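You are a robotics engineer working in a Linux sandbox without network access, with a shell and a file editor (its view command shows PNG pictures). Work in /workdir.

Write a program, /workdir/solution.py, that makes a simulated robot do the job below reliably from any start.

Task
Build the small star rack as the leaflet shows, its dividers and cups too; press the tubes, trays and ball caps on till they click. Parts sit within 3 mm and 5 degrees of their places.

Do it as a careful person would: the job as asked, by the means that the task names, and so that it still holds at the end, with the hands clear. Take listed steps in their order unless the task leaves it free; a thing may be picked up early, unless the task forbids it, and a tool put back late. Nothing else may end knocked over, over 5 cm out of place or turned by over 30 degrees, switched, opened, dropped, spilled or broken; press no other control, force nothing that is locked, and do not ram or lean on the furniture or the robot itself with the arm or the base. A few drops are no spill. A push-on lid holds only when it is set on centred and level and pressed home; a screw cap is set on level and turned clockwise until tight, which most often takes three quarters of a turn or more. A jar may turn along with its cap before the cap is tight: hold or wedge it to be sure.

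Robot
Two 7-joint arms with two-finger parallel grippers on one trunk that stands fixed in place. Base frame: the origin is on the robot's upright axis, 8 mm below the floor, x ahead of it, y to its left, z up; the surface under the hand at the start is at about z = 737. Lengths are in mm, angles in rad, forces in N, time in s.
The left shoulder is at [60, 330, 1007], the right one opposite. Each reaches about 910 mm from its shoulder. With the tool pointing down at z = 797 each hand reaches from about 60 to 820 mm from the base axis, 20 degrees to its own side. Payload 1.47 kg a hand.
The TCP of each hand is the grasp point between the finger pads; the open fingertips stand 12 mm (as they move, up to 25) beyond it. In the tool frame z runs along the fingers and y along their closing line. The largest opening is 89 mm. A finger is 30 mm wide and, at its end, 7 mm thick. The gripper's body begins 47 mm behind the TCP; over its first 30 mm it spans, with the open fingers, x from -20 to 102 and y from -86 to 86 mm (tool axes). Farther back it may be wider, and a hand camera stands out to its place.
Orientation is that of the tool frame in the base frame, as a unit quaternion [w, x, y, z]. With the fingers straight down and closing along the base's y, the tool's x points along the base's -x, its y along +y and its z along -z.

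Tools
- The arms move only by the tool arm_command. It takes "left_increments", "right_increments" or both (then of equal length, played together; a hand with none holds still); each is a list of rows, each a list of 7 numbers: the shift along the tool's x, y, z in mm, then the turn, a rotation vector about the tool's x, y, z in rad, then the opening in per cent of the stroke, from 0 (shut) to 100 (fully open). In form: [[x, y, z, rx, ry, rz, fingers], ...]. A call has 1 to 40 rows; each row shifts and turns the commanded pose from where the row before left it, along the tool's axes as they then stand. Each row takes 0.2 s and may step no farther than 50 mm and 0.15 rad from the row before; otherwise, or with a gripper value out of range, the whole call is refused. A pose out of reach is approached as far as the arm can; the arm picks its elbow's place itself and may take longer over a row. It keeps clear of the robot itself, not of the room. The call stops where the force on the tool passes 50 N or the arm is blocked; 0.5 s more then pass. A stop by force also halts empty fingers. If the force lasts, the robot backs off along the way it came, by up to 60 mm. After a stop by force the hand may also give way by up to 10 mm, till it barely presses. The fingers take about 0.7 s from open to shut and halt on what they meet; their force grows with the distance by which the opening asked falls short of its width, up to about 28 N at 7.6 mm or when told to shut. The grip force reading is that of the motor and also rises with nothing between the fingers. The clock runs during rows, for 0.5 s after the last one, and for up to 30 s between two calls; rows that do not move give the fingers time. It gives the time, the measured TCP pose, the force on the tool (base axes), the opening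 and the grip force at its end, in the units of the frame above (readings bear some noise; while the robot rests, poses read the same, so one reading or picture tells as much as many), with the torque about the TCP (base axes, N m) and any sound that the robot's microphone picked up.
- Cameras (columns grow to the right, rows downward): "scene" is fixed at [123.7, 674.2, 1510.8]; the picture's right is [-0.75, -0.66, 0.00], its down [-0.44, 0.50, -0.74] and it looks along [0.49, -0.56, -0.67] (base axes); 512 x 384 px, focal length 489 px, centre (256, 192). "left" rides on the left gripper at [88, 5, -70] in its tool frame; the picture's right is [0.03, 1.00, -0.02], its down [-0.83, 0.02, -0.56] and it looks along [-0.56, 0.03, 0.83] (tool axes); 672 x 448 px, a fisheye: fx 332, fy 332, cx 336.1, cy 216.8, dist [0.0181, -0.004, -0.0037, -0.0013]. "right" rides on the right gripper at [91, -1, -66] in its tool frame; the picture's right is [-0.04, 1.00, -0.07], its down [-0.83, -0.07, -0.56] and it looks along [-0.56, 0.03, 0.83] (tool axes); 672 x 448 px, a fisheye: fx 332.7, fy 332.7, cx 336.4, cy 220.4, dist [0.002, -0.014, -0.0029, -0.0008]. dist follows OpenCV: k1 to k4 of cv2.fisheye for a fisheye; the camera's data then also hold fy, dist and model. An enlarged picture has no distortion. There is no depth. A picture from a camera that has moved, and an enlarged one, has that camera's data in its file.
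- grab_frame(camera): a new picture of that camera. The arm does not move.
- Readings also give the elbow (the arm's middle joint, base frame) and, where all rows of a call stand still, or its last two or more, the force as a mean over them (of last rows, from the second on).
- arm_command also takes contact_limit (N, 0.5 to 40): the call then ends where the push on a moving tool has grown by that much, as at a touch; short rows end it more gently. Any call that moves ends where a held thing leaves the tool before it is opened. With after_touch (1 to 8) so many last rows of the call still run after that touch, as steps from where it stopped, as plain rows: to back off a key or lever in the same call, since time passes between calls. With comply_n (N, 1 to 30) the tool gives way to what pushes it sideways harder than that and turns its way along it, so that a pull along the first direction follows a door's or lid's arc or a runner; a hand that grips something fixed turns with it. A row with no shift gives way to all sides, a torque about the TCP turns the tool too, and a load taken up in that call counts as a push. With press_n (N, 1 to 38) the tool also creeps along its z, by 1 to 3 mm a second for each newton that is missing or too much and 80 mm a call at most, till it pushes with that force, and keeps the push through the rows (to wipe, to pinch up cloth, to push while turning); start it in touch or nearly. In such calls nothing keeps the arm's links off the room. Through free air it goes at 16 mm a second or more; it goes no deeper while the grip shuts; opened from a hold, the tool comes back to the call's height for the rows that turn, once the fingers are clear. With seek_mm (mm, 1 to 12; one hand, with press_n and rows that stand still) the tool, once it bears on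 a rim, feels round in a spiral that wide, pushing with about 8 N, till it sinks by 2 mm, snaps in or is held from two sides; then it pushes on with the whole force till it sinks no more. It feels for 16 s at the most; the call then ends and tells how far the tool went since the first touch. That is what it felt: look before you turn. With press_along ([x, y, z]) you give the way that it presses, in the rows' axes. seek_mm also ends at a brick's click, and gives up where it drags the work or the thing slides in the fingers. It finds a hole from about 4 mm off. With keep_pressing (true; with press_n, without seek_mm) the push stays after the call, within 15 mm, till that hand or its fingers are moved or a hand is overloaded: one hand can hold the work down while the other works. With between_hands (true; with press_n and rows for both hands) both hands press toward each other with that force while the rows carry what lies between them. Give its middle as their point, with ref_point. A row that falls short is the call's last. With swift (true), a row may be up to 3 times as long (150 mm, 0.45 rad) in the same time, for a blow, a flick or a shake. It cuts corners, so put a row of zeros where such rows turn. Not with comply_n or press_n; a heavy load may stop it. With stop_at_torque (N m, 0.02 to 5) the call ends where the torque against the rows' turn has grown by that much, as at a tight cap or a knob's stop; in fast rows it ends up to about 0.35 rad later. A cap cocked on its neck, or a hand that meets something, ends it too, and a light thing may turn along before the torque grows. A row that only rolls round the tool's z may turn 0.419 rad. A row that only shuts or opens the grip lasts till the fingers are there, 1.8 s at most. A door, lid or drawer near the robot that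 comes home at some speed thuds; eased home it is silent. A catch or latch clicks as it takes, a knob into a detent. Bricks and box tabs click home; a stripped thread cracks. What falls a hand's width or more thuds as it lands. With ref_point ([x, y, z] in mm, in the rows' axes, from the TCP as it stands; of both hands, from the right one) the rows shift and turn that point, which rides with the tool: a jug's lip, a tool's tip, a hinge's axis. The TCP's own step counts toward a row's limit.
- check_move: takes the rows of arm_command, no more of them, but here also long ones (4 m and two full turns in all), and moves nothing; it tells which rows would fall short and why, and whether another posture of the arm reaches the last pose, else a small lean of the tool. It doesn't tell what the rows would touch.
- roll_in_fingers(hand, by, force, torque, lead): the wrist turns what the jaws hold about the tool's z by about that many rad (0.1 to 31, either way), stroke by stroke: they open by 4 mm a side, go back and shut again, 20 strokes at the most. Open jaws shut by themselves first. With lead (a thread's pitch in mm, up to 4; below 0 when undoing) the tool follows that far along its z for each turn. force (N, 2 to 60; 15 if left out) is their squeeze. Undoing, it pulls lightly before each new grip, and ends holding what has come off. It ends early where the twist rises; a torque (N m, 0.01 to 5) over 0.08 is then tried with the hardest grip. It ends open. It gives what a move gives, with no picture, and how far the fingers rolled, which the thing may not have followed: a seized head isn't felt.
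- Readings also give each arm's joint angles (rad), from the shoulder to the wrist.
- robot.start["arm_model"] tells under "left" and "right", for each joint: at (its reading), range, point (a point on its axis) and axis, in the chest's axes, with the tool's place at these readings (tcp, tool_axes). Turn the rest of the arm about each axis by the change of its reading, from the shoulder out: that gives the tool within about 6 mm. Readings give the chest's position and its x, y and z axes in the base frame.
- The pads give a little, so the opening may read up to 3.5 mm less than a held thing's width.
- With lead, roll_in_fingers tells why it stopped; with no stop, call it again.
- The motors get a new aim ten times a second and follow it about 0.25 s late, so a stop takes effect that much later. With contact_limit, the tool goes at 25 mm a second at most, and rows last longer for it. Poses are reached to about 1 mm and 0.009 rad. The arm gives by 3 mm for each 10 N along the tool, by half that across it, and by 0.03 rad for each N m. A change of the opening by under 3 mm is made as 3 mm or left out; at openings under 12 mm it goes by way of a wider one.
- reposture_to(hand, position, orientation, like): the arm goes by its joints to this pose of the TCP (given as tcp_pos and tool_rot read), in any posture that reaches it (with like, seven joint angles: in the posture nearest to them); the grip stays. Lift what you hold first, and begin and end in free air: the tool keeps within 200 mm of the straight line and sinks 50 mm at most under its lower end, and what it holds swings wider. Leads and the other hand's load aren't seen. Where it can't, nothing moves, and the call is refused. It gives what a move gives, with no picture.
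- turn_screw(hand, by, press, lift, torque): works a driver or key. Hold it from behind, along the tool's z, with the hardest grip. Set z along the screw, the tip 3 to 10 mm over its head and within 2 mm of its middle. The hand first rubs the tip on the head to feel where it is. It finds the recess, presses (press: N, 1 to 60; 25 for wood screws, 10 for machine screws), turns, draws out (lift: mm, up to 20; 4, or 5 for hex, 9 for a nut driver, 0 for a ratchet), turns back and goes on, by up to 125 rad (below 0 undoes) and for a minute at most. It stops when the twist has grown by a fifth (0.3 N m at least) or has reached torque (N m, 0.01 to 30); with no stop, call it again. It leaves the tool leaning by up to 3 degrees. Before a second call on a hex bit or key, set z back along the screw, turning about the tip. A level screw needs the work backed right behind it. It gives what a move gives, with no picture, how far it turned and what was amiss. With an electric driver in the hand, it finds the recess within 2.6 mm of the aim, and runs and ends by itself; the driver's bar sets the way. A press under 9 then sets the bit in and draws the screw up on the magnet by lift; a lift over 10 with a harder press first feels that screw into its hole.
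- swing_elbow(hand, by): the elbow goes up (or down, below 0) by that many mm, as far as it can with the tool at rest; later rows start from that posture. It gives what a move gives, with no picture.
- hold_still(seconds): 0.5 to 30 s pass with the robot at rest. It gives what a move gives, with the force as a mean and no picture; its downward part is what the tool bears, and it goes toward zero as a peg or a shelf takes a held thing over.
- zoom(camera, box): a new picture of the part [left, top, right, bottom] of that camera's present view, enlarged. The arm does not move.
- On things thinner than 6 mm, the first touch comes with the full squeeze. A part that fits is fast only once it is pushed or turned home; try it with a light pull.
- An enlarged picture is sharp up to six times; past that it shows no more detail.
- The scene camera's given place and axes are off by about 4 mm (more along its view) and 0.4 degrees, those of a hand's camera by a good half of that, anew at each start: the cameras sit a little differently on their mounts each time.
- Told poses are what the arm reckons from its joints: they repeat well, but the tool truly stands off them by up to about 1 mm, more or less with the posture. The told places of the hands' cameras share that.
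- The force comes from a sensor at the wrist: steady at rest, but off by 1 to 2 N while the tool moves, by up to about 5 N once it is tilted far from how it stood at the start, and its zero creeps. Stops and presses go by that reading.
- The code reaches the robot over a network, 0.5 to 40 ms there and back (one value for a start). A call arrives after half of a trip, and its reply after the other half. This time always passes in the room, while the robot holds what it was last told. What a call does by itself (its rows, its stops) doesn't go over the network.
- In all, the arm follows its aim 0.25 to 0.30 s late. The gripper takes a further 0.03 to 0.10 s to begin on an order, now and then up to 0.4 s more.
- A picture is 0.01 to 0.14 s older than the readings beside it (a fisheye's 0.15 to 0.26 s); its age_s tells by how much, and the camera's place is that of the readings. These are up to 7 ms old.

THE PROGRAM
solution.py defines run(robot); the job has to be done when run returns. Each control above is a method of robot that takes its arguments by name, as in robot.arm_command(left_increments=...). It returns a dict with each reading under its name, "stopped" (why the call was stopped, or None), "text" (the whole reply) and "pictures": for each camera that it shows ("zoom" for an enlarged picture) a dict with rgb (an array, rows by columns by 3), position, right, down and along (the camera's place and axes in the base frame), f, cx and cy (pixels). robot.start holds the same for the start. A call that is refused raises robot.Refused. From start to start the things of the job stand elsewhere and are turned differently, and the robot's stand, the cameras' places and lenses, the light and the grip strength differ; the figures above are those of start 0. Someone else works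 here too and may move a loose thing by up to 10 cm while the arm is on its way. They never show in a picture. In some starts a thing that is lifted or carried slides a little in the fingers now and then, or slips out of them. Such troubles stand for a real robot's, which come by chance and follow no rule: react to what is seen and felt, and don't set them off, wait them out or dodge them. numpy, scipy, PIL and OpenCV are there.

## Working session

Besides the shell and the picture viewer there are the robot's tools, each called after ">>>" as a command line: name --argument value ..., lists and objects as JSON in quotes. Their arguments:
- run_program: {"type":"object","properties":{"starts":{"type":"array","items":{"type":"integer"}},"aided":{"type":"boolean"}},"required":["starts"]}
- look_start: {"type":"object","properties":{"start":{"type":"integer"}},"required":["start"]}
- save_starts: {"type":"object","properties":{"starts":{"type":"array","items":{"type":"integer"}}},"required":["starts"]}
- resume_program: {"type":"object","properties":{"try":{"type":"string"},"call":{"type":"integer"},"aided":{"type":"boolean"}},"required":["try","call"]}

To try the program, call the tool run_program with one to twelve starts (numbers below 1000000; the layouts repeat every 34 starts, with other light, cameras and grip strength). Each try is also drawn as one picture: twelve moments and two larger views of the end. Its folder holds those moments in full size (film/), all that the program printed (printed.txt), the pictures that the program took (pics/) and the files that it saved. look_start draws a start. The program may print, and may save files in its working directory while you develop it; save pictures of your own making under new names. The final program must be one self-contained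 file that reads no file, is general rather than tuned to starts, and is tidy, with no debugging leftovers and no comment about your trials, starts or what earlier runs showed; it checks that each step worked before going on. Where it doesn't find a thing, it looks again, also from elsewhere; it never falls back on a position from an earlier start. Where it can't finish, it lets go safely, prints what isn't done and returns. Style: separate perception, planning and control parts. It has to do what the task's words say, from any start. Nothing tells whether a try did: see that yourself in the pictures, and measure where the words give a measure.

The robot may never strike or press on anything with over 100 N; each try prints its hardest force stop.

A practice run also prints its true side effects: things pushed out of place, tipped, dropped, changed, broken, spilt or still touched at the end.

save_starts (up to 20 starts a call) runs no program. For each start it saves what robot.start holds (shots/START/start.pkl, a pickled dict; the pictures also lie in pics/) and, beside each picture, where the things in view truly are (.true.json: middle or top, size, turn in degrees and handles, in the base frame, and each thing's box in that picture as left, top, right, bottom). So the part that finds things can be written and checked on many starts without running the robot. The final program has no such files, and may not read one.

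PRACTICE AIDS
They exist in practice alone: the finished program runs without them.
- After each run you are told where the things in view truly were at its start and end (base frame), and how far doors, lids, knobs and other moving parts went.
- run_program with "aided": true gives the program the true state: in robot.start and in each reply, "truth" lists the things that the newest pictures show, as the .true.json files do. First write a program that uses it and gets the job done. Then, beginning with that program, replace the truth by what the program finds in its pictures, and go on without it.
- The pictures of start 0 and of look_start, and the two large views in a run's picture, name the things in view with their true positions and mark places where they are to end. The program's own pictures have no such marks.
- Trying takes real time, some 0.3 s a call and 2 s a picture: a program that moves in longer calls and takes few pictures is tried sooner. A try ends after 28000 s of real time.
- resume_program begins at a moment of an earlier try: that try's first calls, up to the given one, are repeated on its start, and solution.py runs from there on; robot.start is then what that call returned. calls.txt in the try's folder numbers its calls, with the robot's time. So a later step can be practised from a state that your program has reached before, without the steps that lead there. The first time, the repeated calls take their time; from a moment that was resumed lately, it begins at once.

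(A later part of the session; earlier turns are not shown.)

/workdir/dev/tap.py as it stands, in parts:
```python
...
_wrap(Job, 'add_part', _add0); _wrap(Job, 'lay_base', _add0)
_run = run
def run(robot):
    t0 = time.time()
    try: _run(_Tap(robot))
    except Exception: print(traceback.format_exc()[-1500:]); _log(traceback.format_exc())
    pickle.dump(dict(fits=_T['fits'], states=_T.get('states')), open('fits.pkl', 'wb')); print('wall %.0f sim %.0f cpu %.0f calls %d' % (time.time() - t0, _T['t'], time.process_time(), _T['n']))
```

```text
truly, at the end (base frame, mm): pink star tray middle [544.0, -121.0, 773.0], turned 83.0 degrees; purple divider middle [539.0, -161.0, 781.0], turned -97.0 degrees; purple divider middle [397.0, -69.0, 765.0], turned 173.0 degrees; purple divider middle [430.0, -224.0, 765.0], turned 173.0 degrees; purple divider middle [364.0, -233.0, 765.0], turned -5.0 degrees; purple hanging cup middle [416.0, 172.0, 766.0], turned -6.0 degrees; purple hanging cup middle [363.0, -416.0, 766.0], turned -66.0 degrees; yellow star tray middle [632.0, 73.0, 773.0], turned -11.0 degrees; orange star tray middle [619.0, -445.0, 773.0], turned 74.0 degrees; white tube middle [439.0, -466.0, 778.0], turned -143.0 degrees; white tube middle [519.0, 121.0, 778.0], turned 126.0 degrees; white tube middle [460.0, -335.0, 778.0], turned -161.0 degrees; white tube middle [503.0, 195.0, 778.0], turned -3.0 degrees; blue tube middle [412.0, -499.0, 778.0], turned 24.0 degrees; blue tube middle [487.0, 74.0, 778.0], turned -17.0 degrees; blue tube middle [468.0, -386.0, 778.0], turned -56.0 degrees
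Traceback (most recent call last):
  File "solution.py", line 2253, in run
    try: _run(_Tap(robot))
         ~~~~^^^^^^^^^^^^^
  File "solution.py", line 2173, in run
    job.build()
    ~~~~~~~~~^^
  File "solution.py", line 2163, in build
    self.work_on(step)
    ~~~~~~~~~~~~^^^^^^
  File "solution.py", line 2153, in work_on
    self.add_part(step)
    ~~~~~~~~~~~~~^^^^^^
  File "solution.py", line 2206, in new
    r = old(*a, **kw)
  File "solution.py", line 2126, in add_part
    hands.finish(part)
    ~~~~~~~~~~~~^^^^^^
  File "solution.py", line 2206, in new
    r = old(*a, **kw)
  File "solution.py", line 2032, in finish
    self.check_seated(next(arm for arm in self.arms if arm.busy), part)
    ~~~~~~~~~~~~~~~~~^^^^^^^^^^^^^^^^^^^^^^^^^^^^^^^^^^^^^^^^^^^^^^^^^^
  File "solution.py", line 2007, in check_seated
    views += self.side_views(arm, part.middle, 85, self.scene.top_tray)
             ~~~~~~~~~~~~~~~^^^^^^^^^^^^^^^^^^^^^^^^^^^^^^^^^^^^^^^^^^^
TypeError: Hands.side_views() takes 4 positional arguments but 5 were given

wall 236 sim 125 cpu 29 calls 73

start 8: the program ran to its end; ended at 118 s after 69 calls; force stops 0; side effects: none; picture: runs/017_start8/film.png
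truly, at the start (base frame, mm): pink star tray middle [602.0, -37.0, 768.0], turned 177.0 degrees; purple divider middle [438.0, 2.0, 759.0], turned -31.0 degrees; purple divider middle [397.0, 18.0, 759.0], turned -29.0 degrees; purple divider middle [414.0, -149.0, 759.0], turned -47.0 degrees; purple divider middle [351.0, -120.0, 759.0], turned 163.0 degrees; purple hanging cup middle [420.0, 201.0, 761.0], turned 82.0 degrees; purple hanging cup middle [499.0, -451.0, 761.0], turned 104.0 degrees; yellow star tray middle [635.0, 185.0, 768.0], turned 68.0 degrees; orange star tray middle [641.0, -384.0, 764.0], turned -96.0 degrees; white tube middle [413.0, -410.0, 773.0], turned 177.0 degrees; white tube middle [515.0, 151.0, 773.0], turned 143.0 degrees; white tube middle [484.0, 232.0, 773.0], turned 48.0 degrees; white tube middle [447.0, -283.0, 773.0], turned -113.0 degrees; blue tube middle [456.0, -319.0, 773.0], turned -122.0 degrees; blue tube middle [525.0, 275.0, 773.0], turned -173.0 degrees; blue tube middle [438.0, -352.0, 773.0], turned -101.0 degrees
truly, at the end (base frame, mm): pink star tray middle [559.0, -41.0, 768.0], turned -97.0 degrees; purple divider middle [564.0, -1.0, 775.0], turned -97.0 degrees; purple divider middle [397.0, 18.0, 759.0], turned -29.0 degrees; purple divider middle [414.0, -149.0, 759.0], turned -47.0 degrees; purple divider middle [351.0, -120.0, 759.0], turned 163.0 degrees; purple hanging cup middle [420.0, 201.0, 761.0], turned 82.0 degrees; purple hanging cup middle [499.0, -451.0, 761.0], turned 104.0 degrees; yellow star tray middle [635.0, 185.0, 768.0], turned 68.0 degrees; orange star tray middle [641.0, -384.0, 764.0], turned -96.0 degrees; white tube middle [413.0, -410.0, 773.0], turned 177.0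 degrees; white tube middle [515.0, 151.0, 773.0], turned 143.0 degrees; white tube middle [484.0, 232.0, 773.0], turned 48.0 degrees; white tube middle [447.0, -283.0, 773.0], turned -113.0 degrees; blue tube middle [456.0, -319.0, 773.0], turned -122.0 degrees; blue tube middle [525.0, 275.0, 773.0], turned -173.0 degrees; blue tube middle [438.0, -352.0, 773.0], turned -101.0 degrees
Traceback (most recent call last):
  File "solution.py", line 2253, in run
    try: _run(_Tap(robot))
         ~~~~^^^^^^^^^^^^^
  File "solution.py", line 2173, in run
    job.build()
    ~~~~~~~~~^^
  File "solution.py", line 2163, in build
    self.work_on(step)
    ~~~~~~~~~~~~^^^^^^
  File "solution.py", line 2153, in work_on
    self.add_part(step)
    ~~~~~~~~~~~~~^^^^^^
  File "solution.py", line 2206, in new
    r = old(*a, **kw)
  File "solution.py", line 2126, in add_part
    hands.finish(part)
    ~~~~~~~~~~~~^^^^^^
  File "solution.py", line 2206, in new
    r = old(*a, **kw)
  File "solution.py", line 2032, in finish
    self.check_seated(next(arm for arm in self.arms if arm.busy), part)
    ~~~~~~~~~~~~~~~~~^^^^^^^^^^^^^^^^^^^^^^^^^^^^^^^^^^^^^^^^^^^^^^^^^^
  File "solution.py", line 2007, in check_seated
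    views += self.side_views(arm, part.middle, 85, self.scene.top_tray)
             ~~~~~~~~~~~~~~~^^^^^^^^^^^^^^^^^^^^^^^^^^^^^^^^^^^^^^^^^^^
TypeError: Hands.side_views() takes 4 positional arguments but 5 were given

wall 208 sim 118 cpu 27 calls 69

start 9: the program ran to its end; ended at 140 s after 79 calls; force stops 0; side effects: mini pink is still touched; picture: runs/017_start9/film.png
truly, at the start (base frame, mm): pink star tray middle [619.0, 32.0, 771.0], turned 112.0 degrees; purple divider middle [425.0, 92.0, 763.0], turned -145.0 degrees; purple divider middle [360.0, 65.0, 763.0], turned 175.0 degrees; purple divider middle [430.0, -65.0, 763.0], turned 1.0 degrees; purple divider middle [380.0, -80.0, 763.0], turned -159.0 degrees; purple hanging cup middle [377.0, 334.0, 764.0], turned 82.0 degrees; purple hanging cup middle [373.0, -377.0, 764.0], turned -1.0 degrees; yellow star tray middle [660.0, -290.0, 771.0], turned 50.0 degrees; orange star tray middle [601.0, 283.0, 771.0], turned 89.0 degrees; white tube middle [453.0, 234.0, 776.0], turned 127.0 degrees; white tube middle [459.0, -346.0, 776.0], turned -144.0 degrees; white tube middle [463.0, 291.0, 776.0], turned 80.0 degrees; white tube middle [450.0, -256.0, 776.0], turned 127.0 degrees; blue tube middle [472.0, 324.0, 776.0], turned -98.0 degrees; blue tube middle [458.0, 175.0, 776.0], turned -55.0 degrees; blue tube middle [453.0, -303.0, 776.0], turned -75.0 degrees
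truly, at the end (base frame, mm): pink star tray middle [649.0, -472.0, 1096.0], turned 0.0 degrees; purple divider middle [425.0, 92.0, 763.0], turned -145.0 degrees; purple divider middle [360.0, 65.0, 763.0], turned 175.0 degrees; purple divider middle [430.0, -65.0, 763.0], turned 1.0 degrees; purple divider middle [380.0, -80.0, 763.0], turned -159.0 degrees; purple hanging cup middle [377.0, 334.0, 764.0], turned 82.0 degrees; purple hanging cup middle [373.0, -377.0, 764.0], turned -1.0 degrees; yellow star tray middle [660.0, -290.0, 771.0], turned 50.0 degrees; orange star tray middle [601.0, 283.0, 771.0], turned 89.0 degrees; white tube middle [453.0, 234.0, 776.0], turned 127.0 degrees; white tube middle [459.0, -346.0, 776.0], turned -144.0 degrees; white tube middle [463.0, 291.0, 776.0], turned 80.0 degrees; white tube middle [450.0, -256.0, 776.0], turned 127.0 degrees; blue tube middle [472.0, 324.0, 776.0], turned -98.0 degrees; blue tube middle [416.0, -182.0, 776.0], turned -99.0 degrees; blue tube middle [453.0, -303.0, 776.0], turned -75.0 degrees
Step 1: the right arm has no way to where it should go.
Step 1: the right arm fell short.
Step 1: the right arm fell short.
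Step 1: the right arm fell short.
Step 1: the right arm fell short.
Step 1: the right arm fell short.
Step 1: there is no room to put the pink tray down.
Step 1: there is no room to put the pink tray down.
Stopped: there is no room to put the pink tray down.
Steps not done: 1 (pink tray), 2 (purple divider), 3 (white tube), 4 (yellow tray), 5 (purple divider), 6 (blue tube), 7 (orange tray), 8 (purple divider), 9 (white cap), 10 (purple cup)
wall 249 sim 140 cpu 40 calls 79

start 10: the program ran to its end; ended at 133 s after 75 calls; force stops 0; side effects: none; picture: runs/017_start10/film.png
truly, at the start (base frame, mm): pink star tray middle [551.0, -22.0, 773.0], turned -55.0 degrees; purple divider middle [399.0, 104.0, 764.0], turned 167.0 degrees; purple divider middle [361.0, 96.0, 764.0], turned 173.0 degrees; purple divider middle [375.0, -41.0, 764.0], turned 160.0 degrees; purple divider middle [330.0, -48.0, 764.0], turned 171.0 degrees; purple hanging cup middle [422.0, 336.0, 766.0], turned -2.0 degrees; purple hanging cup middle [306.0, -274.0, 766.0], turned -79.0 degrees; yellow star tray middle [568.0, 245.0, 773.0], turned -90.0 degrees; orange star tray middle [555.0, -348.0, 769.0], turned 18.0 degrees; white tube middle [427.0, -222.0, 778.0], turned 129.0 degrees; white tube middle [473.0, 336.0, 778.0], turned 174.0 degrees; white tube middle [414.0, -333.0, 778.0], turned 83.0 degrees; white tube middle [389.0, -186.0, 778.0], turned 94.0 degrees; blue tube middle [460.0, 271.0, 778.0], turned -77.0 degrees; blue tube middle [464.0, 307.0, 778.0], turned -14.0 degrees; blue tube middle [464.0, 175.0, 778.0], turned 113.0 degrees
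truly, at the end (base frame, mm): pink star tray middle [521.0, -19.0, 773.0], turned -83.0 degrees; purple divider middle [399.0, 104.0, 764.0], turned 167.0 degrees; purple divider middle [361.0, 96.0, 764.0], turned 173.0 degrees; purple divider middle [516.0, 21.0, 780.0], turned 97.0 degrees; purple divider middle [330.0, -48.0, 764.0], turned 171.0 degrees; purple hanging cup middle [422.0, 336.0, 766.0], turned -2.0 degrees; purple hanging cup middle [306.0, -274.0, 766.0], turned -79.0 degrees; yellow star tray middle [568.0, 245.0, 773.0], turned -90.0 degrees; orange star tray middle [555.0, -348.0, 769.0], turned 18.0 degrees; white tube middle [427.0, -222.0, 778.0], turned 129.0 degrees; white tube middle [473.0, 336.0, 778.0], turned 174.0 degrees; white tube middle [414.0, -333.0, 778.0], turned 83.0 degrees; white tube middle [389.0, -186.0, 778.0], turned 94.0 degrees; blue tube middle [460.0, 271.0, 778.0], turned -77.0 degrees; blue tube middle [464.0, 307.0, 778.0], turned -14.0 degrees; blue tube middle [464.0, 175.0, 778.0], turned 113.0 degrees
Traceback (most recent call last):
  File "solution.py", line 2253, in run
    try: _run(_Tap(robot))
         ~~~~^^^^^^^^^^^^^
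  File "solution.py", line 2173, in run
    job.build()
    ~~~~~~~~~^^
  File "solution.py", line 2163, in build
    self.work_on(step)
    ~~~~~~~~~~~~^^^^^^
  File "solution.py", line 2153, in work_on
    self.add_part(step)
    ~~~~~~~~~~~~~^^^^^^
  File "solution.py", line 2206, in new
    r = old(*a, **kw)
  File "solution.py", line 2126, in add_part
    hands.finish(part)
    ~~~~~~~~~~~~^^^^^^
  File "solution.py", line 2206, in new
    r = old(*a, **kw)
  File "solution.py", line 2032, in finish
    self.check_seated(next(arm for arm in self.arms if arm.busy), part)
    ~~~~~~~~~~~~~~~~~^^^^^^^^^^^^^^^^^^^^^^^^^^^^^^^^^^^^^^^^^^^^^^^^^^
  File "solution.py", line 2007, in check_seated
    views += self.side_views(arm, part.middle, 85, self.scene.top_tray)
             ~~~~~~~~~~~~~~~^^^^^^^^^^^^^^^^^^^^^^^^^^^^^^^^^^^^^^^^^^^
TypeError: Hands.side_views() takes 4 positional arguments but 5 were given

wall 249 sim 133 cpu 30 calls 75

start 11: the program ran to its end; ended at 142 s after 75 calls; force stops 0; side effects: none; picture: runs/017_start11/film.png
truly, at the start (base frame, mm): pink star tray middle [593.0, -36.0, 759.0], turned 70.0 degrees; purple divider middle [439.0, -18.0, 750.0], turned 169.0 degrees; purple divider middle [381.0, -15.0, 750.0], turned -175.0 degrees; purple divider middle [446.0, -145.0, 750.0], turned 178.0 degrees; purple divider middle [381.0, -160.0, 750.0], turned -179.0 degrees; purple hanging cup middle [420.0, 251.0, 752.0], turned 5.0 degrees; purple hanging cup middle [406.0, -399.0, 752.0], turned -135.0 degrees; yellow star tray middle [611.0, 202.0, 759.0], turned 87.0 degrees; orange star tray middle [661.0, -347.0, 759.0], turned 37.0 degrees; white tube middle [497.0, -401.0, 764.0], turned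 95.0 degrees; white tube middle [511.0, 168.0, 764.0], turned 74.0 degrees; white tube middle [516.0, 214.0, 764.0], turned 166.0 degrees; white tube middle [474.0, 265.0, 764.0], turned -131.0 degrees; blue tube middle [478.0, -241.0, 764.0], turned -49.0 degrees; blue tube middle [465.0, -300.0, 764.0], turned -148.0 degrees; blue tube middle [466.0, -350.0, 764.0], turned -148.0 degrees
truly, at the end (base frame, mm): pink star tray middle [548.0, -51.0, 759.0], turned 88.0 degrees; purple divider middle [550.0, -11.0, 766.0], turned 88.0 degrees; purple divider middle [381.0, -15.0, 750.0], turned -175.0 degrees; purple divider middle [446.0, -145.0, 750.0], turned 178.0 degrees; purple divider middle [381.0, -160.0, 750.0], turned -179.0 degrees; purple hanging cup middle [420.0, 251.0, 752.0], turned 5.0 degrees; purple hanging cup middle [406.0, -399.0, 752.0], turned -135.0 degrees; yellow star tray middle [611.0, 202.0, 759.0], turned 87.0 degrees; orange star tray middle [661.0, -347.0, 759.0], turned 37.0 degrees; white tube middle [497.0, -401.0, 764.0], turned 95.0 degrees; white tube middle [511.0, 168.0, 764.0], turned 74.0 degrees; white tube middle [516.0, 214.0, 764.0], turned 166.0 degrees; white tube middle [474.0, 265.0, 764.0], turned -131.0 degrees; blue tube middle [478.0, -241.0, 764.0], turned -49.0 degrees; blue tube middle [465.0, -300.0, 764.0], turned -148.0 degrees; blue tube middle [466.0, -350.0, 764.0], turned -148.0 degrees
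Traceback (most recent call last):
  File "solution.py", line 2253, in run
    try: _run(_Tap(robot))
         ~~~~^^^^^^^^^^^^^
  File "solution.py", line 2173, in run
    job.build()
    ~~~~~~~~~^^
  File "solution.py", line 2163, in build
    self.work_on(step)
    ~~~~~~~~~~~~^^^^^^
  File "solution.py", line 2153, in work_on
    self.add_part(step)
    ~~~~~~~~~~~~~^^^^^^
  File "solution.py", line 2206, in new
    r = old(*a, **kw)
  File "solution.py", line 2126, in add_part
    hands.finish(part)
    ~~~~~~~~~~~~^^^^^^
  File "solution.py", line 2206, in new
    r = old(*a, **kw)
  File "solution.py", line 2032, in finish
    self.check_seated(next(arm for arm in self.arms if arm.busy), part)
    ~~~~~~~~~~~~~~~~~^^^^^^^^^^^^^^^^^^^^^^^^^^^^^^^^^^^^^^^^^^^^^^^^^^
  File "solution.py", line 2007, in check_seated
    views += self.side_views(arm, part.middle, 85, self.scene.top_tray)
             ~~~~~~~~~~~~~~~^^^^^^^^^^^^^^^^^^^^^^^^^^^^^^^^^^^^^^^^^^^
TypeError: Hands.side_views() takes 4 positional arguments but 5 were given

wall 250 sim 142 cpu 34 calls 75

start 12: the program ran to its end; ended at 122 s after 65 calls; force stops 0; side effects: none; picture: runs/017_start12/film.png
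truly, at the start (base frame, mm): pink star tray middle [570.0, 30.0, 770.0], turned -118.0 degrees; purple divider middle [399.0, 81.0, 761.0], turned -179.0 degrees; purple divider middle [360.0, 63.0, 761.0], turned 178.0 degrees; purple divider middle [400.0, -69.0, 761.0], turned -180.0 degrees; purple divider middle [350.0, -69.0, 761.0], turned -180.0 degrees; purple hanging cup middle [369.0, 296.0, 763.0], turned 179.0 degrees; purple hanging cup middle [348.0, -365.0, 763.0], turned 38.0 degrees; yellow star tray middle [587.0, -202.0, 770.0], turned 165.0 degrees; orange star tray middle [575.0, 284.0, 770.0], turned -83.0 degrees; white tube middle [440.0, 237.0, 775.0], turned 106.0 degrees; white tube middle [422.0, -208.0, 775.0], turned 86.0 degrees; white tube middle [443.0, 288.0, 775.0], turned -37.0 degrees; white tube middle [417.0, -253.0, 775.0], turned -120.0 degrees; blue tube middle [420.0, -348.0, 775.0], turned -126.0 degrees; blue tube middle [436.0, 339.0, 775.0], turned -106.0 degrees; blue tube middle [419.0, -299.0, 775.0], turned -113.0 degrees
truly, at the end (base frame, mm): pink star tray middle [516.0, 7.0, 770.0], turned 90.0 degrees; purple divider middle [517.0, -33.0, 777.0], turned 90.0 degrees; purple divider middle [360.0, 63.0, 761.0], turned 178.0 degrees; purple divider middle [400.0, -69.0, 761.0], turned -180.0 degrees; purple divider middle [350.0, -69.0, 761.0], turned -180.0 degrees; purple hanging cup middle [369.0, 296.0, 763.0], turned 179.0 degrees; purple hanging cup middle [348.0, -365.0, 763.0], turned 38.0 degrees; yellow star tray middle [587.0, -202.0, 770.0], turned 165.0 degrees; orange star tray middle [575.0, 284.0, 770.0], turned -83.0 degrees; white tube middle [440.0, 237.0, 775.0], turned 106.0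 degrees; white tube middle [422.0, -208.0, 775.0], turned 86.0 degrees; white tube middle [443.0, 288.0, 775.0], turned -37.0 degrees; white tube middle [417.0, -253.0, 775.0], turned -120.0 degrees; blue tube middle [420.0, -348.0, 775.0], turned -126.0 degrees; blue tube middle [436.0, 339.0, 775.0], turned -106.0 degrees; blue tube middle [419.0, -299.0, 775.0], turned -113.0 degrees
Traceback (most recent call last):
  File "solution.py", line 2253, in run
    try: _run(_Tap(robot))
         ~~~~^^^^^^^^^^^^^
  File "solution.py", line 2173, in run
    job.build()
    ~~~~~~~~~^^
  File "solution.py", line 2163, in build
    self.work_on(step)
    ~~~~~~~~~~~~^^^^^^
  File "solution.py", line 2153, in work_on
    self.add_part(step)
    ~~~~~~~~~~~~~^^^^^^
  File "solution.py", line 2206, in new
    r = old(*a, **kw)
  File "solution.py", line 2126, in add_part
    hands.finish(part)
    ~~~~~~~~~~~~^^^^^^
  File "solution.py", line 2206, in new
    r = old(*a, **kw)
  File "solution.py", line 2032, in finish
    self.check_seated(next(arm for arm in self.arms if arm.busy), part)
    ~~~~~~~~~~~~~~~~~^^^^^^^^^^^^^^^^^^^^^^^^^^^^^^^^^^^^^^^^^^^^^^^^^^
  File "solution.py", line 2007, in check_seated
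    views += self.side_views(arm, part.middle, 85, self.scene.top_tray)
             ~~~~~~~~~~~~~~~^^^^^^^^^^^^^^^^^^^^^^^^^^^^^^^^^^^^^^^^^^^
TypeError: Hands.side_views() takes 4 positional arguments but 5 were given

wall 242 sim 122 cpu 29 calls 65

start 13: the program ran to its end; ended at 131 s after 74 calls; force stops 0; side effects: none; picture: runs/017_start13/film.png
truly, at the start (base frame, mm): pink star tray middle [600.0, 28.0, 763.0], turned -62.0 degrees; purple divider middle [436.0, 43.0, 754.0], turned -172.0 degrees; purple divider middle [371.0, 58.0, 754.0], turned -176.0 degrees; purple divider middle [426.0, -72.0, 754.0], turned 33.0 degrees; purple divider middle [368.0, -74.0, 754.0], turned -180.0 degrees; purple hanging cup middle [361.0, 303.0, 756.0], turned -84.0 degrees; purple hanging cup middle [417.0, -364.0, 756.0], turned -26.0 degrees; yellow star tray middle [603.0, 306.0, 763.0], turned 160.0 degrees; orange star tray middle [668.0, -293.0, 763.0], turned 129.0 degrees; white tube middle [493.0, -289.0, 768.0], turned 8.0 degrees; white tube middle [454.0, 245.0, 768.0], turned -126.0 degrees; white tube middle [440.0, 269.0, 768.0], turned 95.0 degrees; white tube middle [459.0, 336.0, 768.0], turned 48.0 degrees; blue tube middle [483.0, -179.0, 768.0], turned 139.0 degrees; blue tube middle [465.0, -248.0, 768.0], turned -38.0 degrees; blue tube middle [454.0, 165.0, 768.0], turned 24.0 degrees
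truly, at the end (base frame, mm): pink star tray middle [540.0, -7.0, 763.0], turned -86.0 degrees; purple divider middle [436.0, 43.0, 754.0], turned -172.0 degrees; purple divider middle [371.0, 58.0, 754.0], turned -176.0 degrees; purple divider middle [542.0, -47.0, 770.0], turned 94.0 degrees; purple divider middle [368.0, -74.0, 754.0], turned -180.0 degrees; purple hanging cup middle [361.0, 303.0, 756.0], turned -84.0 degrees; purple hanging cup middle [417.0, -364.0, 756.0], turned -26.0 degrees; yellow star tray middle [603.0, 306.0, 763.0], turned 160.0 degrees; orange star tray middle [668.0, -293.0, 763.0], turned 129.0 degrees; white tube middle [493.0, -289.0, 768.0], turned 8.0 degrees; white tube middle [454.0, 245.0, 768.0], turned -126.0 degrees; white tube middle [440.0, 269.0, 768.0], turned 95.0 degrees; white tube middle [459.0, 336.0, 768.0], turned 48.0 degrees; blue tube middle [483.0, -179.0, 768.0], turned 139.0 degrees; blue tube middle [465.0, -248.0, 768.0], turned -38.0 degrees; blue tube middle [454.0, 165.0, 768.0], turned 24.0 degrees
Traceback (most recent call last):
  File "solution.py", line 2253, in run
    try: _run(_Tap(robot))
         ~~~~^^^^^^^^^^^^^
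  File "solution.py", line 2173, in run
    job.build()
    ~~~~~~~~~^^
  File "solution.py", line 2163, in build
    self.work_on(step)
    ~~~~~~~~~~~~^^^^^^
  File "solution.py", line 2153, in work_on
    self.add_part(step)
    ~~~~~~~~~~~~~^^^^^^
  File "solution.py", line 2206, in new
    r = old(*a, **kw)
  File "solution.py", line 2126, in add_part
    hands.finish(part)
    ~~~~~~~~~~~~^^^^^^
  File "solution.py", line 2206, in new
    r = old(*a, **kw)
  File "solution.py", line 2032, in finish
    self.check_seated(next(arm for arm in self.arms if arm.busy), part)
    ~~~~~~~~~~~~~~~~~^^^^^^^^^^^^^^^^^^^^^^^^^^^^^^^^^^^^^^^^^^^^^^^^^^
  File "solution.py", line 2007, in check_seated
    views += self.side_views(arm, part.middle, 85, self.scene.top_tray)
             ~~~~~~~~~~~~~~~^^^^^^^^^^^^^^^^^^^^^^^^^^^^^^^^^^^^^^^^^^^
TypeError: Hands.side_views() takes 4 positional arguments but 5 were given

wall 251 sim 131 cpu 29 calls 74

start 14: the program ran to its end; ended at 157 s after 86 calls; force stops 0; side effects: none; picture: runs/017_start14/film.png
truly, at the start (base frame, mm): pink star tray middle [524.0, 76.0, 762.0], turned 3.0 degrees; purple divider middle [359.0, 98.0, 754.0], turned -174.0 degrees; purple divider middle [293.0, 100.0, 754.0], turned -171.0 degrees; purple divider middle [371.0, -73.0, 754.0], turned -33.0 degrees; purple divider middle [310.0, -76.0, 754.0], turned -175.0 degrees; purple hanging cup middle [319.0, 232.0, 755.0], turned -98.0 degrees; purple hanging cup middle [376.0, -350.0, 755.0], turned 132.0 degrees; yellow star tray middle [530.0, 336.0, 762.0], turned -154.0 degrees; orange star tray middle [634.0, -271.0, 758.0], turned 57.0 degrees; white tube middle [384.0, 233.0, 767.0], turned 6.0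 degrees; white tube middle [378.0, 356.0, 767.0], turned -21.0 degrees; white tube middle [380.0, 285.0, 767.0], turned -126.0 degrees; white tube middle [412.0, -261.0, 767.0], turned -112.0 degrees; blue tube middle [441.0, -161.0, 767.0], turned -17.0 degrees; blue tube middle [438.0, -191.0, 767.0], turned 117.0 degrees; blue tube middle [361.0, 330.0, 767.0], turned 49.0 degrees
truly, at the end (base frame, mm): pink star tray middle [502.0, -3.0, 762.0], turned -99.0 degrees; purple divider middle [359.0, 98.0, 754.0], turned -174.0 degrees; purple divider middle [293.0, 100.0, 754.0], turned -171.0 degrees; purple divider middle [495.0, -43.0, 770.0], turned 81.0 degrees; purple divider middle [310.0, -76.0, 754.0], turned -175.0 degrees; purple hanging cup middle [319.0, 232.0, 755.0], turned -98.0 degrees; purple hanging cup middle [376.0, -350.0, 755.0], turned 132.0 degrees; yellow star tray middle [530.0, 336.0, 762.0], turned -154.0 degrees; orange star tray middle [634.0, -271.0, 758.0], turned 57.0 degrees; white tube middle [384.0, 233.0, 767.0], turned 6.0 degrees; white tube middle [378.0, 356.0, 767.0], turned -21.0 degrees; white tube middle [380.0, 285.0, 767.0], turned -126.0 degrees; white tube middle [412.0, -261.0, 767.0], turned -112.0 degrees; blue tube middle [441.0, -161.0, 767.0], turned -17.0 degrees; blue tube middle [438.0, -191.0, 767.0], turned 117.0 degrees; blue tube middle [361.0, 330.0, 767.0], turned 49.0 degrees
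Traceback (most recent call last):
  File "solution.py", line 2253, in run
    try: _run(_Tap(robot))
         ~~~~^^^^^^^^^^^^^
  File "solution.py", line 2173, in run
    job.build()
    ~~~~~~~~~^^
  File "solution.py", line 2163, in build
    self.work_on(step)
    ~~~~~~~~~~~~^^^^^^
  File "solution.py", line 2153, in work_on
    self.add_part(step)
    ~~~~~~~~~~~~~^^^^^^
  File "solution.py", line 2206, in new
    r = old(*a, **kw)
  File "solution.py", line 2126, in add_part
    hands.finish(part)
    ~~~~~~~~~~~~^^^^^^
  File "solution.py", line 2206, in new
    r = old(*a, **kw)
  File "solution.py", line 2032, in finish
    self.check_seated(next(arm for arm in self.arms if arm.busy), part)
    ~~~~~~~~~~~~~~~~~^^^^^^^^^^^^^^^^^^^^^^^^^^^^^^^^^^^^^^^^^^^^^^^^^^
  File "solution.py", line 2007, in check_seated
    views += self.side_views(arm, part.middle, 85, self.scene.top_tray)
             ~~~~~~~~~~~~~~~^^^^^^^^^^^^^^^^^^^^^^^^^^^^^^^^^^^^^^^^^^^
TypeError: Hands.side_views() takes 4 positional arguments but 5 were given

wall 272 sim 157 cpu 32 calls 86

start 15: the program ran to its end; ended at 147 s after 83 calls; force stops 0; side effects: none; picture: runs/017_start15/film.png
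truly, at the start (base frame, mm): pink star tray middle [572.0, 57.0, 774.0], turned -156.0 degrees; purple divider middle [441.0, 44.0, 766.0], turned -160.0 degrees; purple divider middle [391.0, 45.0, 766.0], turned -167.0 degrees; purple divider middle [460.0, -110.0, 766.0], turned -169.0 degrees; purple divider middle [420.0, -90.0, 766.0], turned 179.0 degrees; purple hanging cup middle [383.0, 301.0, 767.0], turned 165.0 degrees; purple hanging cup middle [434.0, -314.0, 767.0], turned 13.0 degrees; yellow star tray middle [589.0, 351.0, 771.0], turned 91.0 degrees; orange star tray middle [702.0, -278.0, 774.0], turned -22.0 degrees; white tube middle [525.0, -219.0, 779.0], turned 162.0 degrees; white tube middle [560.0, -293.0, 779.0], turned 156.0 degrees; white tube middle [469.0, 261.0, 779.0], turned -146.0 degrees; white tube middle [469.0, 351.0, 779.0], turned -77.0 degrees; blue tube middle [462.0, 176.0, 779.0], turned 108.0 degrees; blue tube middle [521.0, -250.0, 779.0], turned 48.0 degrees; blue tube middle [473.0, 216.0, 779.0], turned -132.0 degrees
truly, at the end (base frame, mm): pink star tray middle [565.0, -4.0, 774.0], turned -84.0 degrees; purple divider middle [429.0, 55.0, 746.0], turned 178.0 degrees; purple divider middle [391.0, 45.0, 766.0], turned -167.0 degrees; purple divider middle [562.0, 36.0, 782.0], turned -84.0 degrees; purple divider middle [420.0, -90.0, 766.0], turned 179.0 degrees; purple hanging cup middle [383.0, 301.0, 767.0], turned 165.0 degrees; purple hanging cup middle [434.0, -314.0, 767.0], turned 13.0 degrees; yellow star tray middle [589.0, 351.0, 771.0], turned 91.0 degrees; orange star tray middle [702.0, -278.0, 774.0], turned -22.0 degrees; white tube middle [525.0, -219.0, 779.0], turned 162.0 degrees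; white tube middle [560.0, -293.0, 779.0], turned 156.0 degrees; white tube middle [469.0, 261.0, 779.0], turned -146.0 degrees; white tube middle [469.0, 351.0, 779.0], turned -77.0 degrees; blue tube middle [462.0, 176.0, 779.0], turned 108.0 degrees; blue tube middle [521.0, -250.0, 779.0], turned 48.0 degrees; blue tube middle [473.0, 216.0, 779.0], turned -132.0 degrees
Step 2: the purple divider is not in the right hand.
Traceback (most recent call last):
  File "solution.py", line 2253, in run
    try: _run(_Tap(robot))
         ~~~~^^^^^^^^^^^^^
  File "solution.py", line 2173, in run
    job.build()
    ~~~~~~~~~^^
  File "solution.py", line 2163, in build
    self.work_on(step)
    ~~~~~~~~~~~~^^^^^^
  File "solution.py", line 2153, in work_on
    self.add_part(step)
    ~~~~~~~~~~~~~^^^^^^
  File "solution.py", line 2206, in new
    r = old(*a, **kw)
  File "solution.py", line 2126, in add_part
    hands.finish(part)
    ~~~~~~~~~~~~^^^^^^
  File "solution.py", line 2206, in new
    r = old(*a, **kw)
  File "solution.py", line 2032, in finish
    self.check_seated(next(arm for arm in self.arms if arm.busy), part)
    ~~~~~~~~~~~~~~~~~^^^^^^^^^^^^^^^^^^^^^^^^^^^^^^^^^^^^^^^^^^^^^^^^^^
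  File "solution.py", line 2007, in check_seated
    views += self.side_views(arm, part.middle, 85, self.scene.top_tray)
             ~~~~~~~~~~~~~~~^^^^^^^^^^^^^^^^^^^^^^^^^^^^^^^^^^^^^^^^^^^
TypeError: Hands.side_views() takes 4 positional arguments but 5 were given

wall 260 sim 147 cpu 29 calls 83
```

```bash
cd /workdir
cat > tmp/e.py <<'E'
import sys; sys.path.insert(0,'dev'); from ed import *
sub(75,"85, self.scene.top_tray)","100)")
sub('dev/tap.py',"print(traceback.format_exc()[-1500:])","print(traceback.format_exc().splitlines()[-1][:150])")
sub('dev/tap.py',"_run = run\n","_run = run\nimport builtins\ndef print(*a, **k):\n    if k.get('file') or not str(a[0]).startswith('Step'): builtins.print(*a, **k)\n    elif str(a[0]).startswith('Steps'): builtins.print(a[0][:40])\n")
E
python tmp/e.py; W=200 ./lg 17 9 60 141 all | grep -v "opening\|SEARCH\|held\|feel" | head -24; echo; W=200 ./lg 17 15 95 125 | head -14
```

```text
 70.3 #29 go r 16 [458 173.9 847.2] tilt 0 spin -105 err [0.8 0.1 -1.1] r[-0.3 -0.2 -0.2] q3 0.7
 70.3 #31 refit blue tube f2 True s0.88 [458.5 173.1 741.9] tilt 0 moved [1.5 -0.5 0.6] r[-0.1 -0.2 0.]
 70.3 #31 pick? blue tube [458 173 798.] right grasp 2 cost 0.1
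 71.7 #32 go r 1 [459 173.5 849.6] tilt 0 spin -105 err [0.7 0.1 0.7] r[-0.2 0.1 -0.2] q3 0.7
 77.8 #35 go r 9 [458.2 173.4 893.8] tilt 0 spin -104 err [-0.1 0 -0.1] r[0 -0.2 0.] q3 0.7
 77.8 #37 SET_DOWN
 82.5 #40 go r 13 [415 -183.4 896.] tilt 0 spin -149 err [1 -0.1 -1.3] r[0.2 -0.1 0.3] q3 0.6
 83.6 #43 go r 1 [414.7 -183.5 890.8] tilt 0 spin -149 err [0.7 -0.3 -0.5] r[0.1 -0.1 0.2] q3 0.6
 91.5 #47 go r 4 [414.3 -183.6 847.4] tilt 0 spin -149 err [0.3 -0.4 0.1] r[0.1 -0.1 0.2] q3 0.6
 91.5 #47 RELAY purple divider
 91.5 #47 RECOVER no hand can get at the purple divider
 91.5 #47 RELAY white cap
 91.5 #47 RECOVER no hand can get at the white cap
 91.5 #47 RELAY white cap
 91.5 #47 RECOVER no hand can get at the white cap
 91.5 #47 pick? pink tray [618 30 776.] right grasp 9 cost 4.3
 103.7 #49 go r 12 [653.3 -50.5 849.4] tilt 9 spin -158 err [0.3 0 -0.6] r[0.2 -0.2 -0.2] q3 0.4
 103.7 #50 refit pink tray f5 True s0.90 [618.4 30.5 741.5] tilt 0 moved [0 0 1.5] r[-0.5 0.1 -0.]
 103.7 #50 pick? pink tray [618 31 778.] right grasp 9 cost 4.3
 105.2 #51 go r 1 [653.3 -50.3 849.6] tilt 10 spin -158 err [0.2 -0.3 -0.5] r[-0.2 0.1 -0.2] q3 0.4
 112.1 #54 go r 10 [653.5 -51.2 880.4] tilt 10 spin -158 err [0.4 -1.2 0.1] r[-0.1 0.2 -0.1] q3 0.4
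 112.1 #55 SET_DOWN
 112.1 #55 RECOVER the right arm has no way to where it should go
 119.5 #61 RECOVER the right arm fell short

 96.5 #46 feel r 4.0 left 0.0 off [-0.5 0 -0.5] r[0.1 -0.1 0.2] F [0.1 0.3 -0.7]
 98.2 #47 feel r 2.5 left 5.2 off [-0.5 -0.2 5.2] r[0.1 0 0.2] F [0.3 0.4 0.6]
 101.4 #50 refit pink tray f5 True s0.81 [565 -4.3 743.8] tilt 0 moved [-0.1 0.3 -0.6] r[0 0 -0.1]
 101.4 #50 == STEP 2 purple divider cpu 26
 101.4 #50 pick? purple divider [441 45 764.] right grasp 3 cost 1.2
 106.0 #54 refit purple divider f6 True s0.83 [441.1 44.5 744.7] tilt 0 moved [0.5 -0.6 -0.] r[0.1 0 0.]
 106.0 #54 pick? purple divider [441 45 764.] right grasp 3 cost 1.3
 110.7 #56 feel r 5.0 left 0.0 off [0.5 -0.6 -0.8] r[0 0.1 0.2] F [0.1 0.1 0.3]
 113.4 #58 STOP stopped in row 7 (right hand): the held thing left the tool; the commanded pose is now the measured one
 113.4 #58 RECOVER the purple divider is not in the right hand
 114.4 #59 == STEP 2 purple divider cpu 27
 118.0 #62 find f7 purple divider [431 56 746.] t89 missing {}
 118.0 #62 pick? purple divider [460 -108 763.] right grasp 3 cost 1.2
 122.9 #66 refit purple divider f8 True s0.91 [460.8 -108.5 744.4] tilt 0 moved [0.5 -0.5 0.2] r[0 0 -0.]
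```

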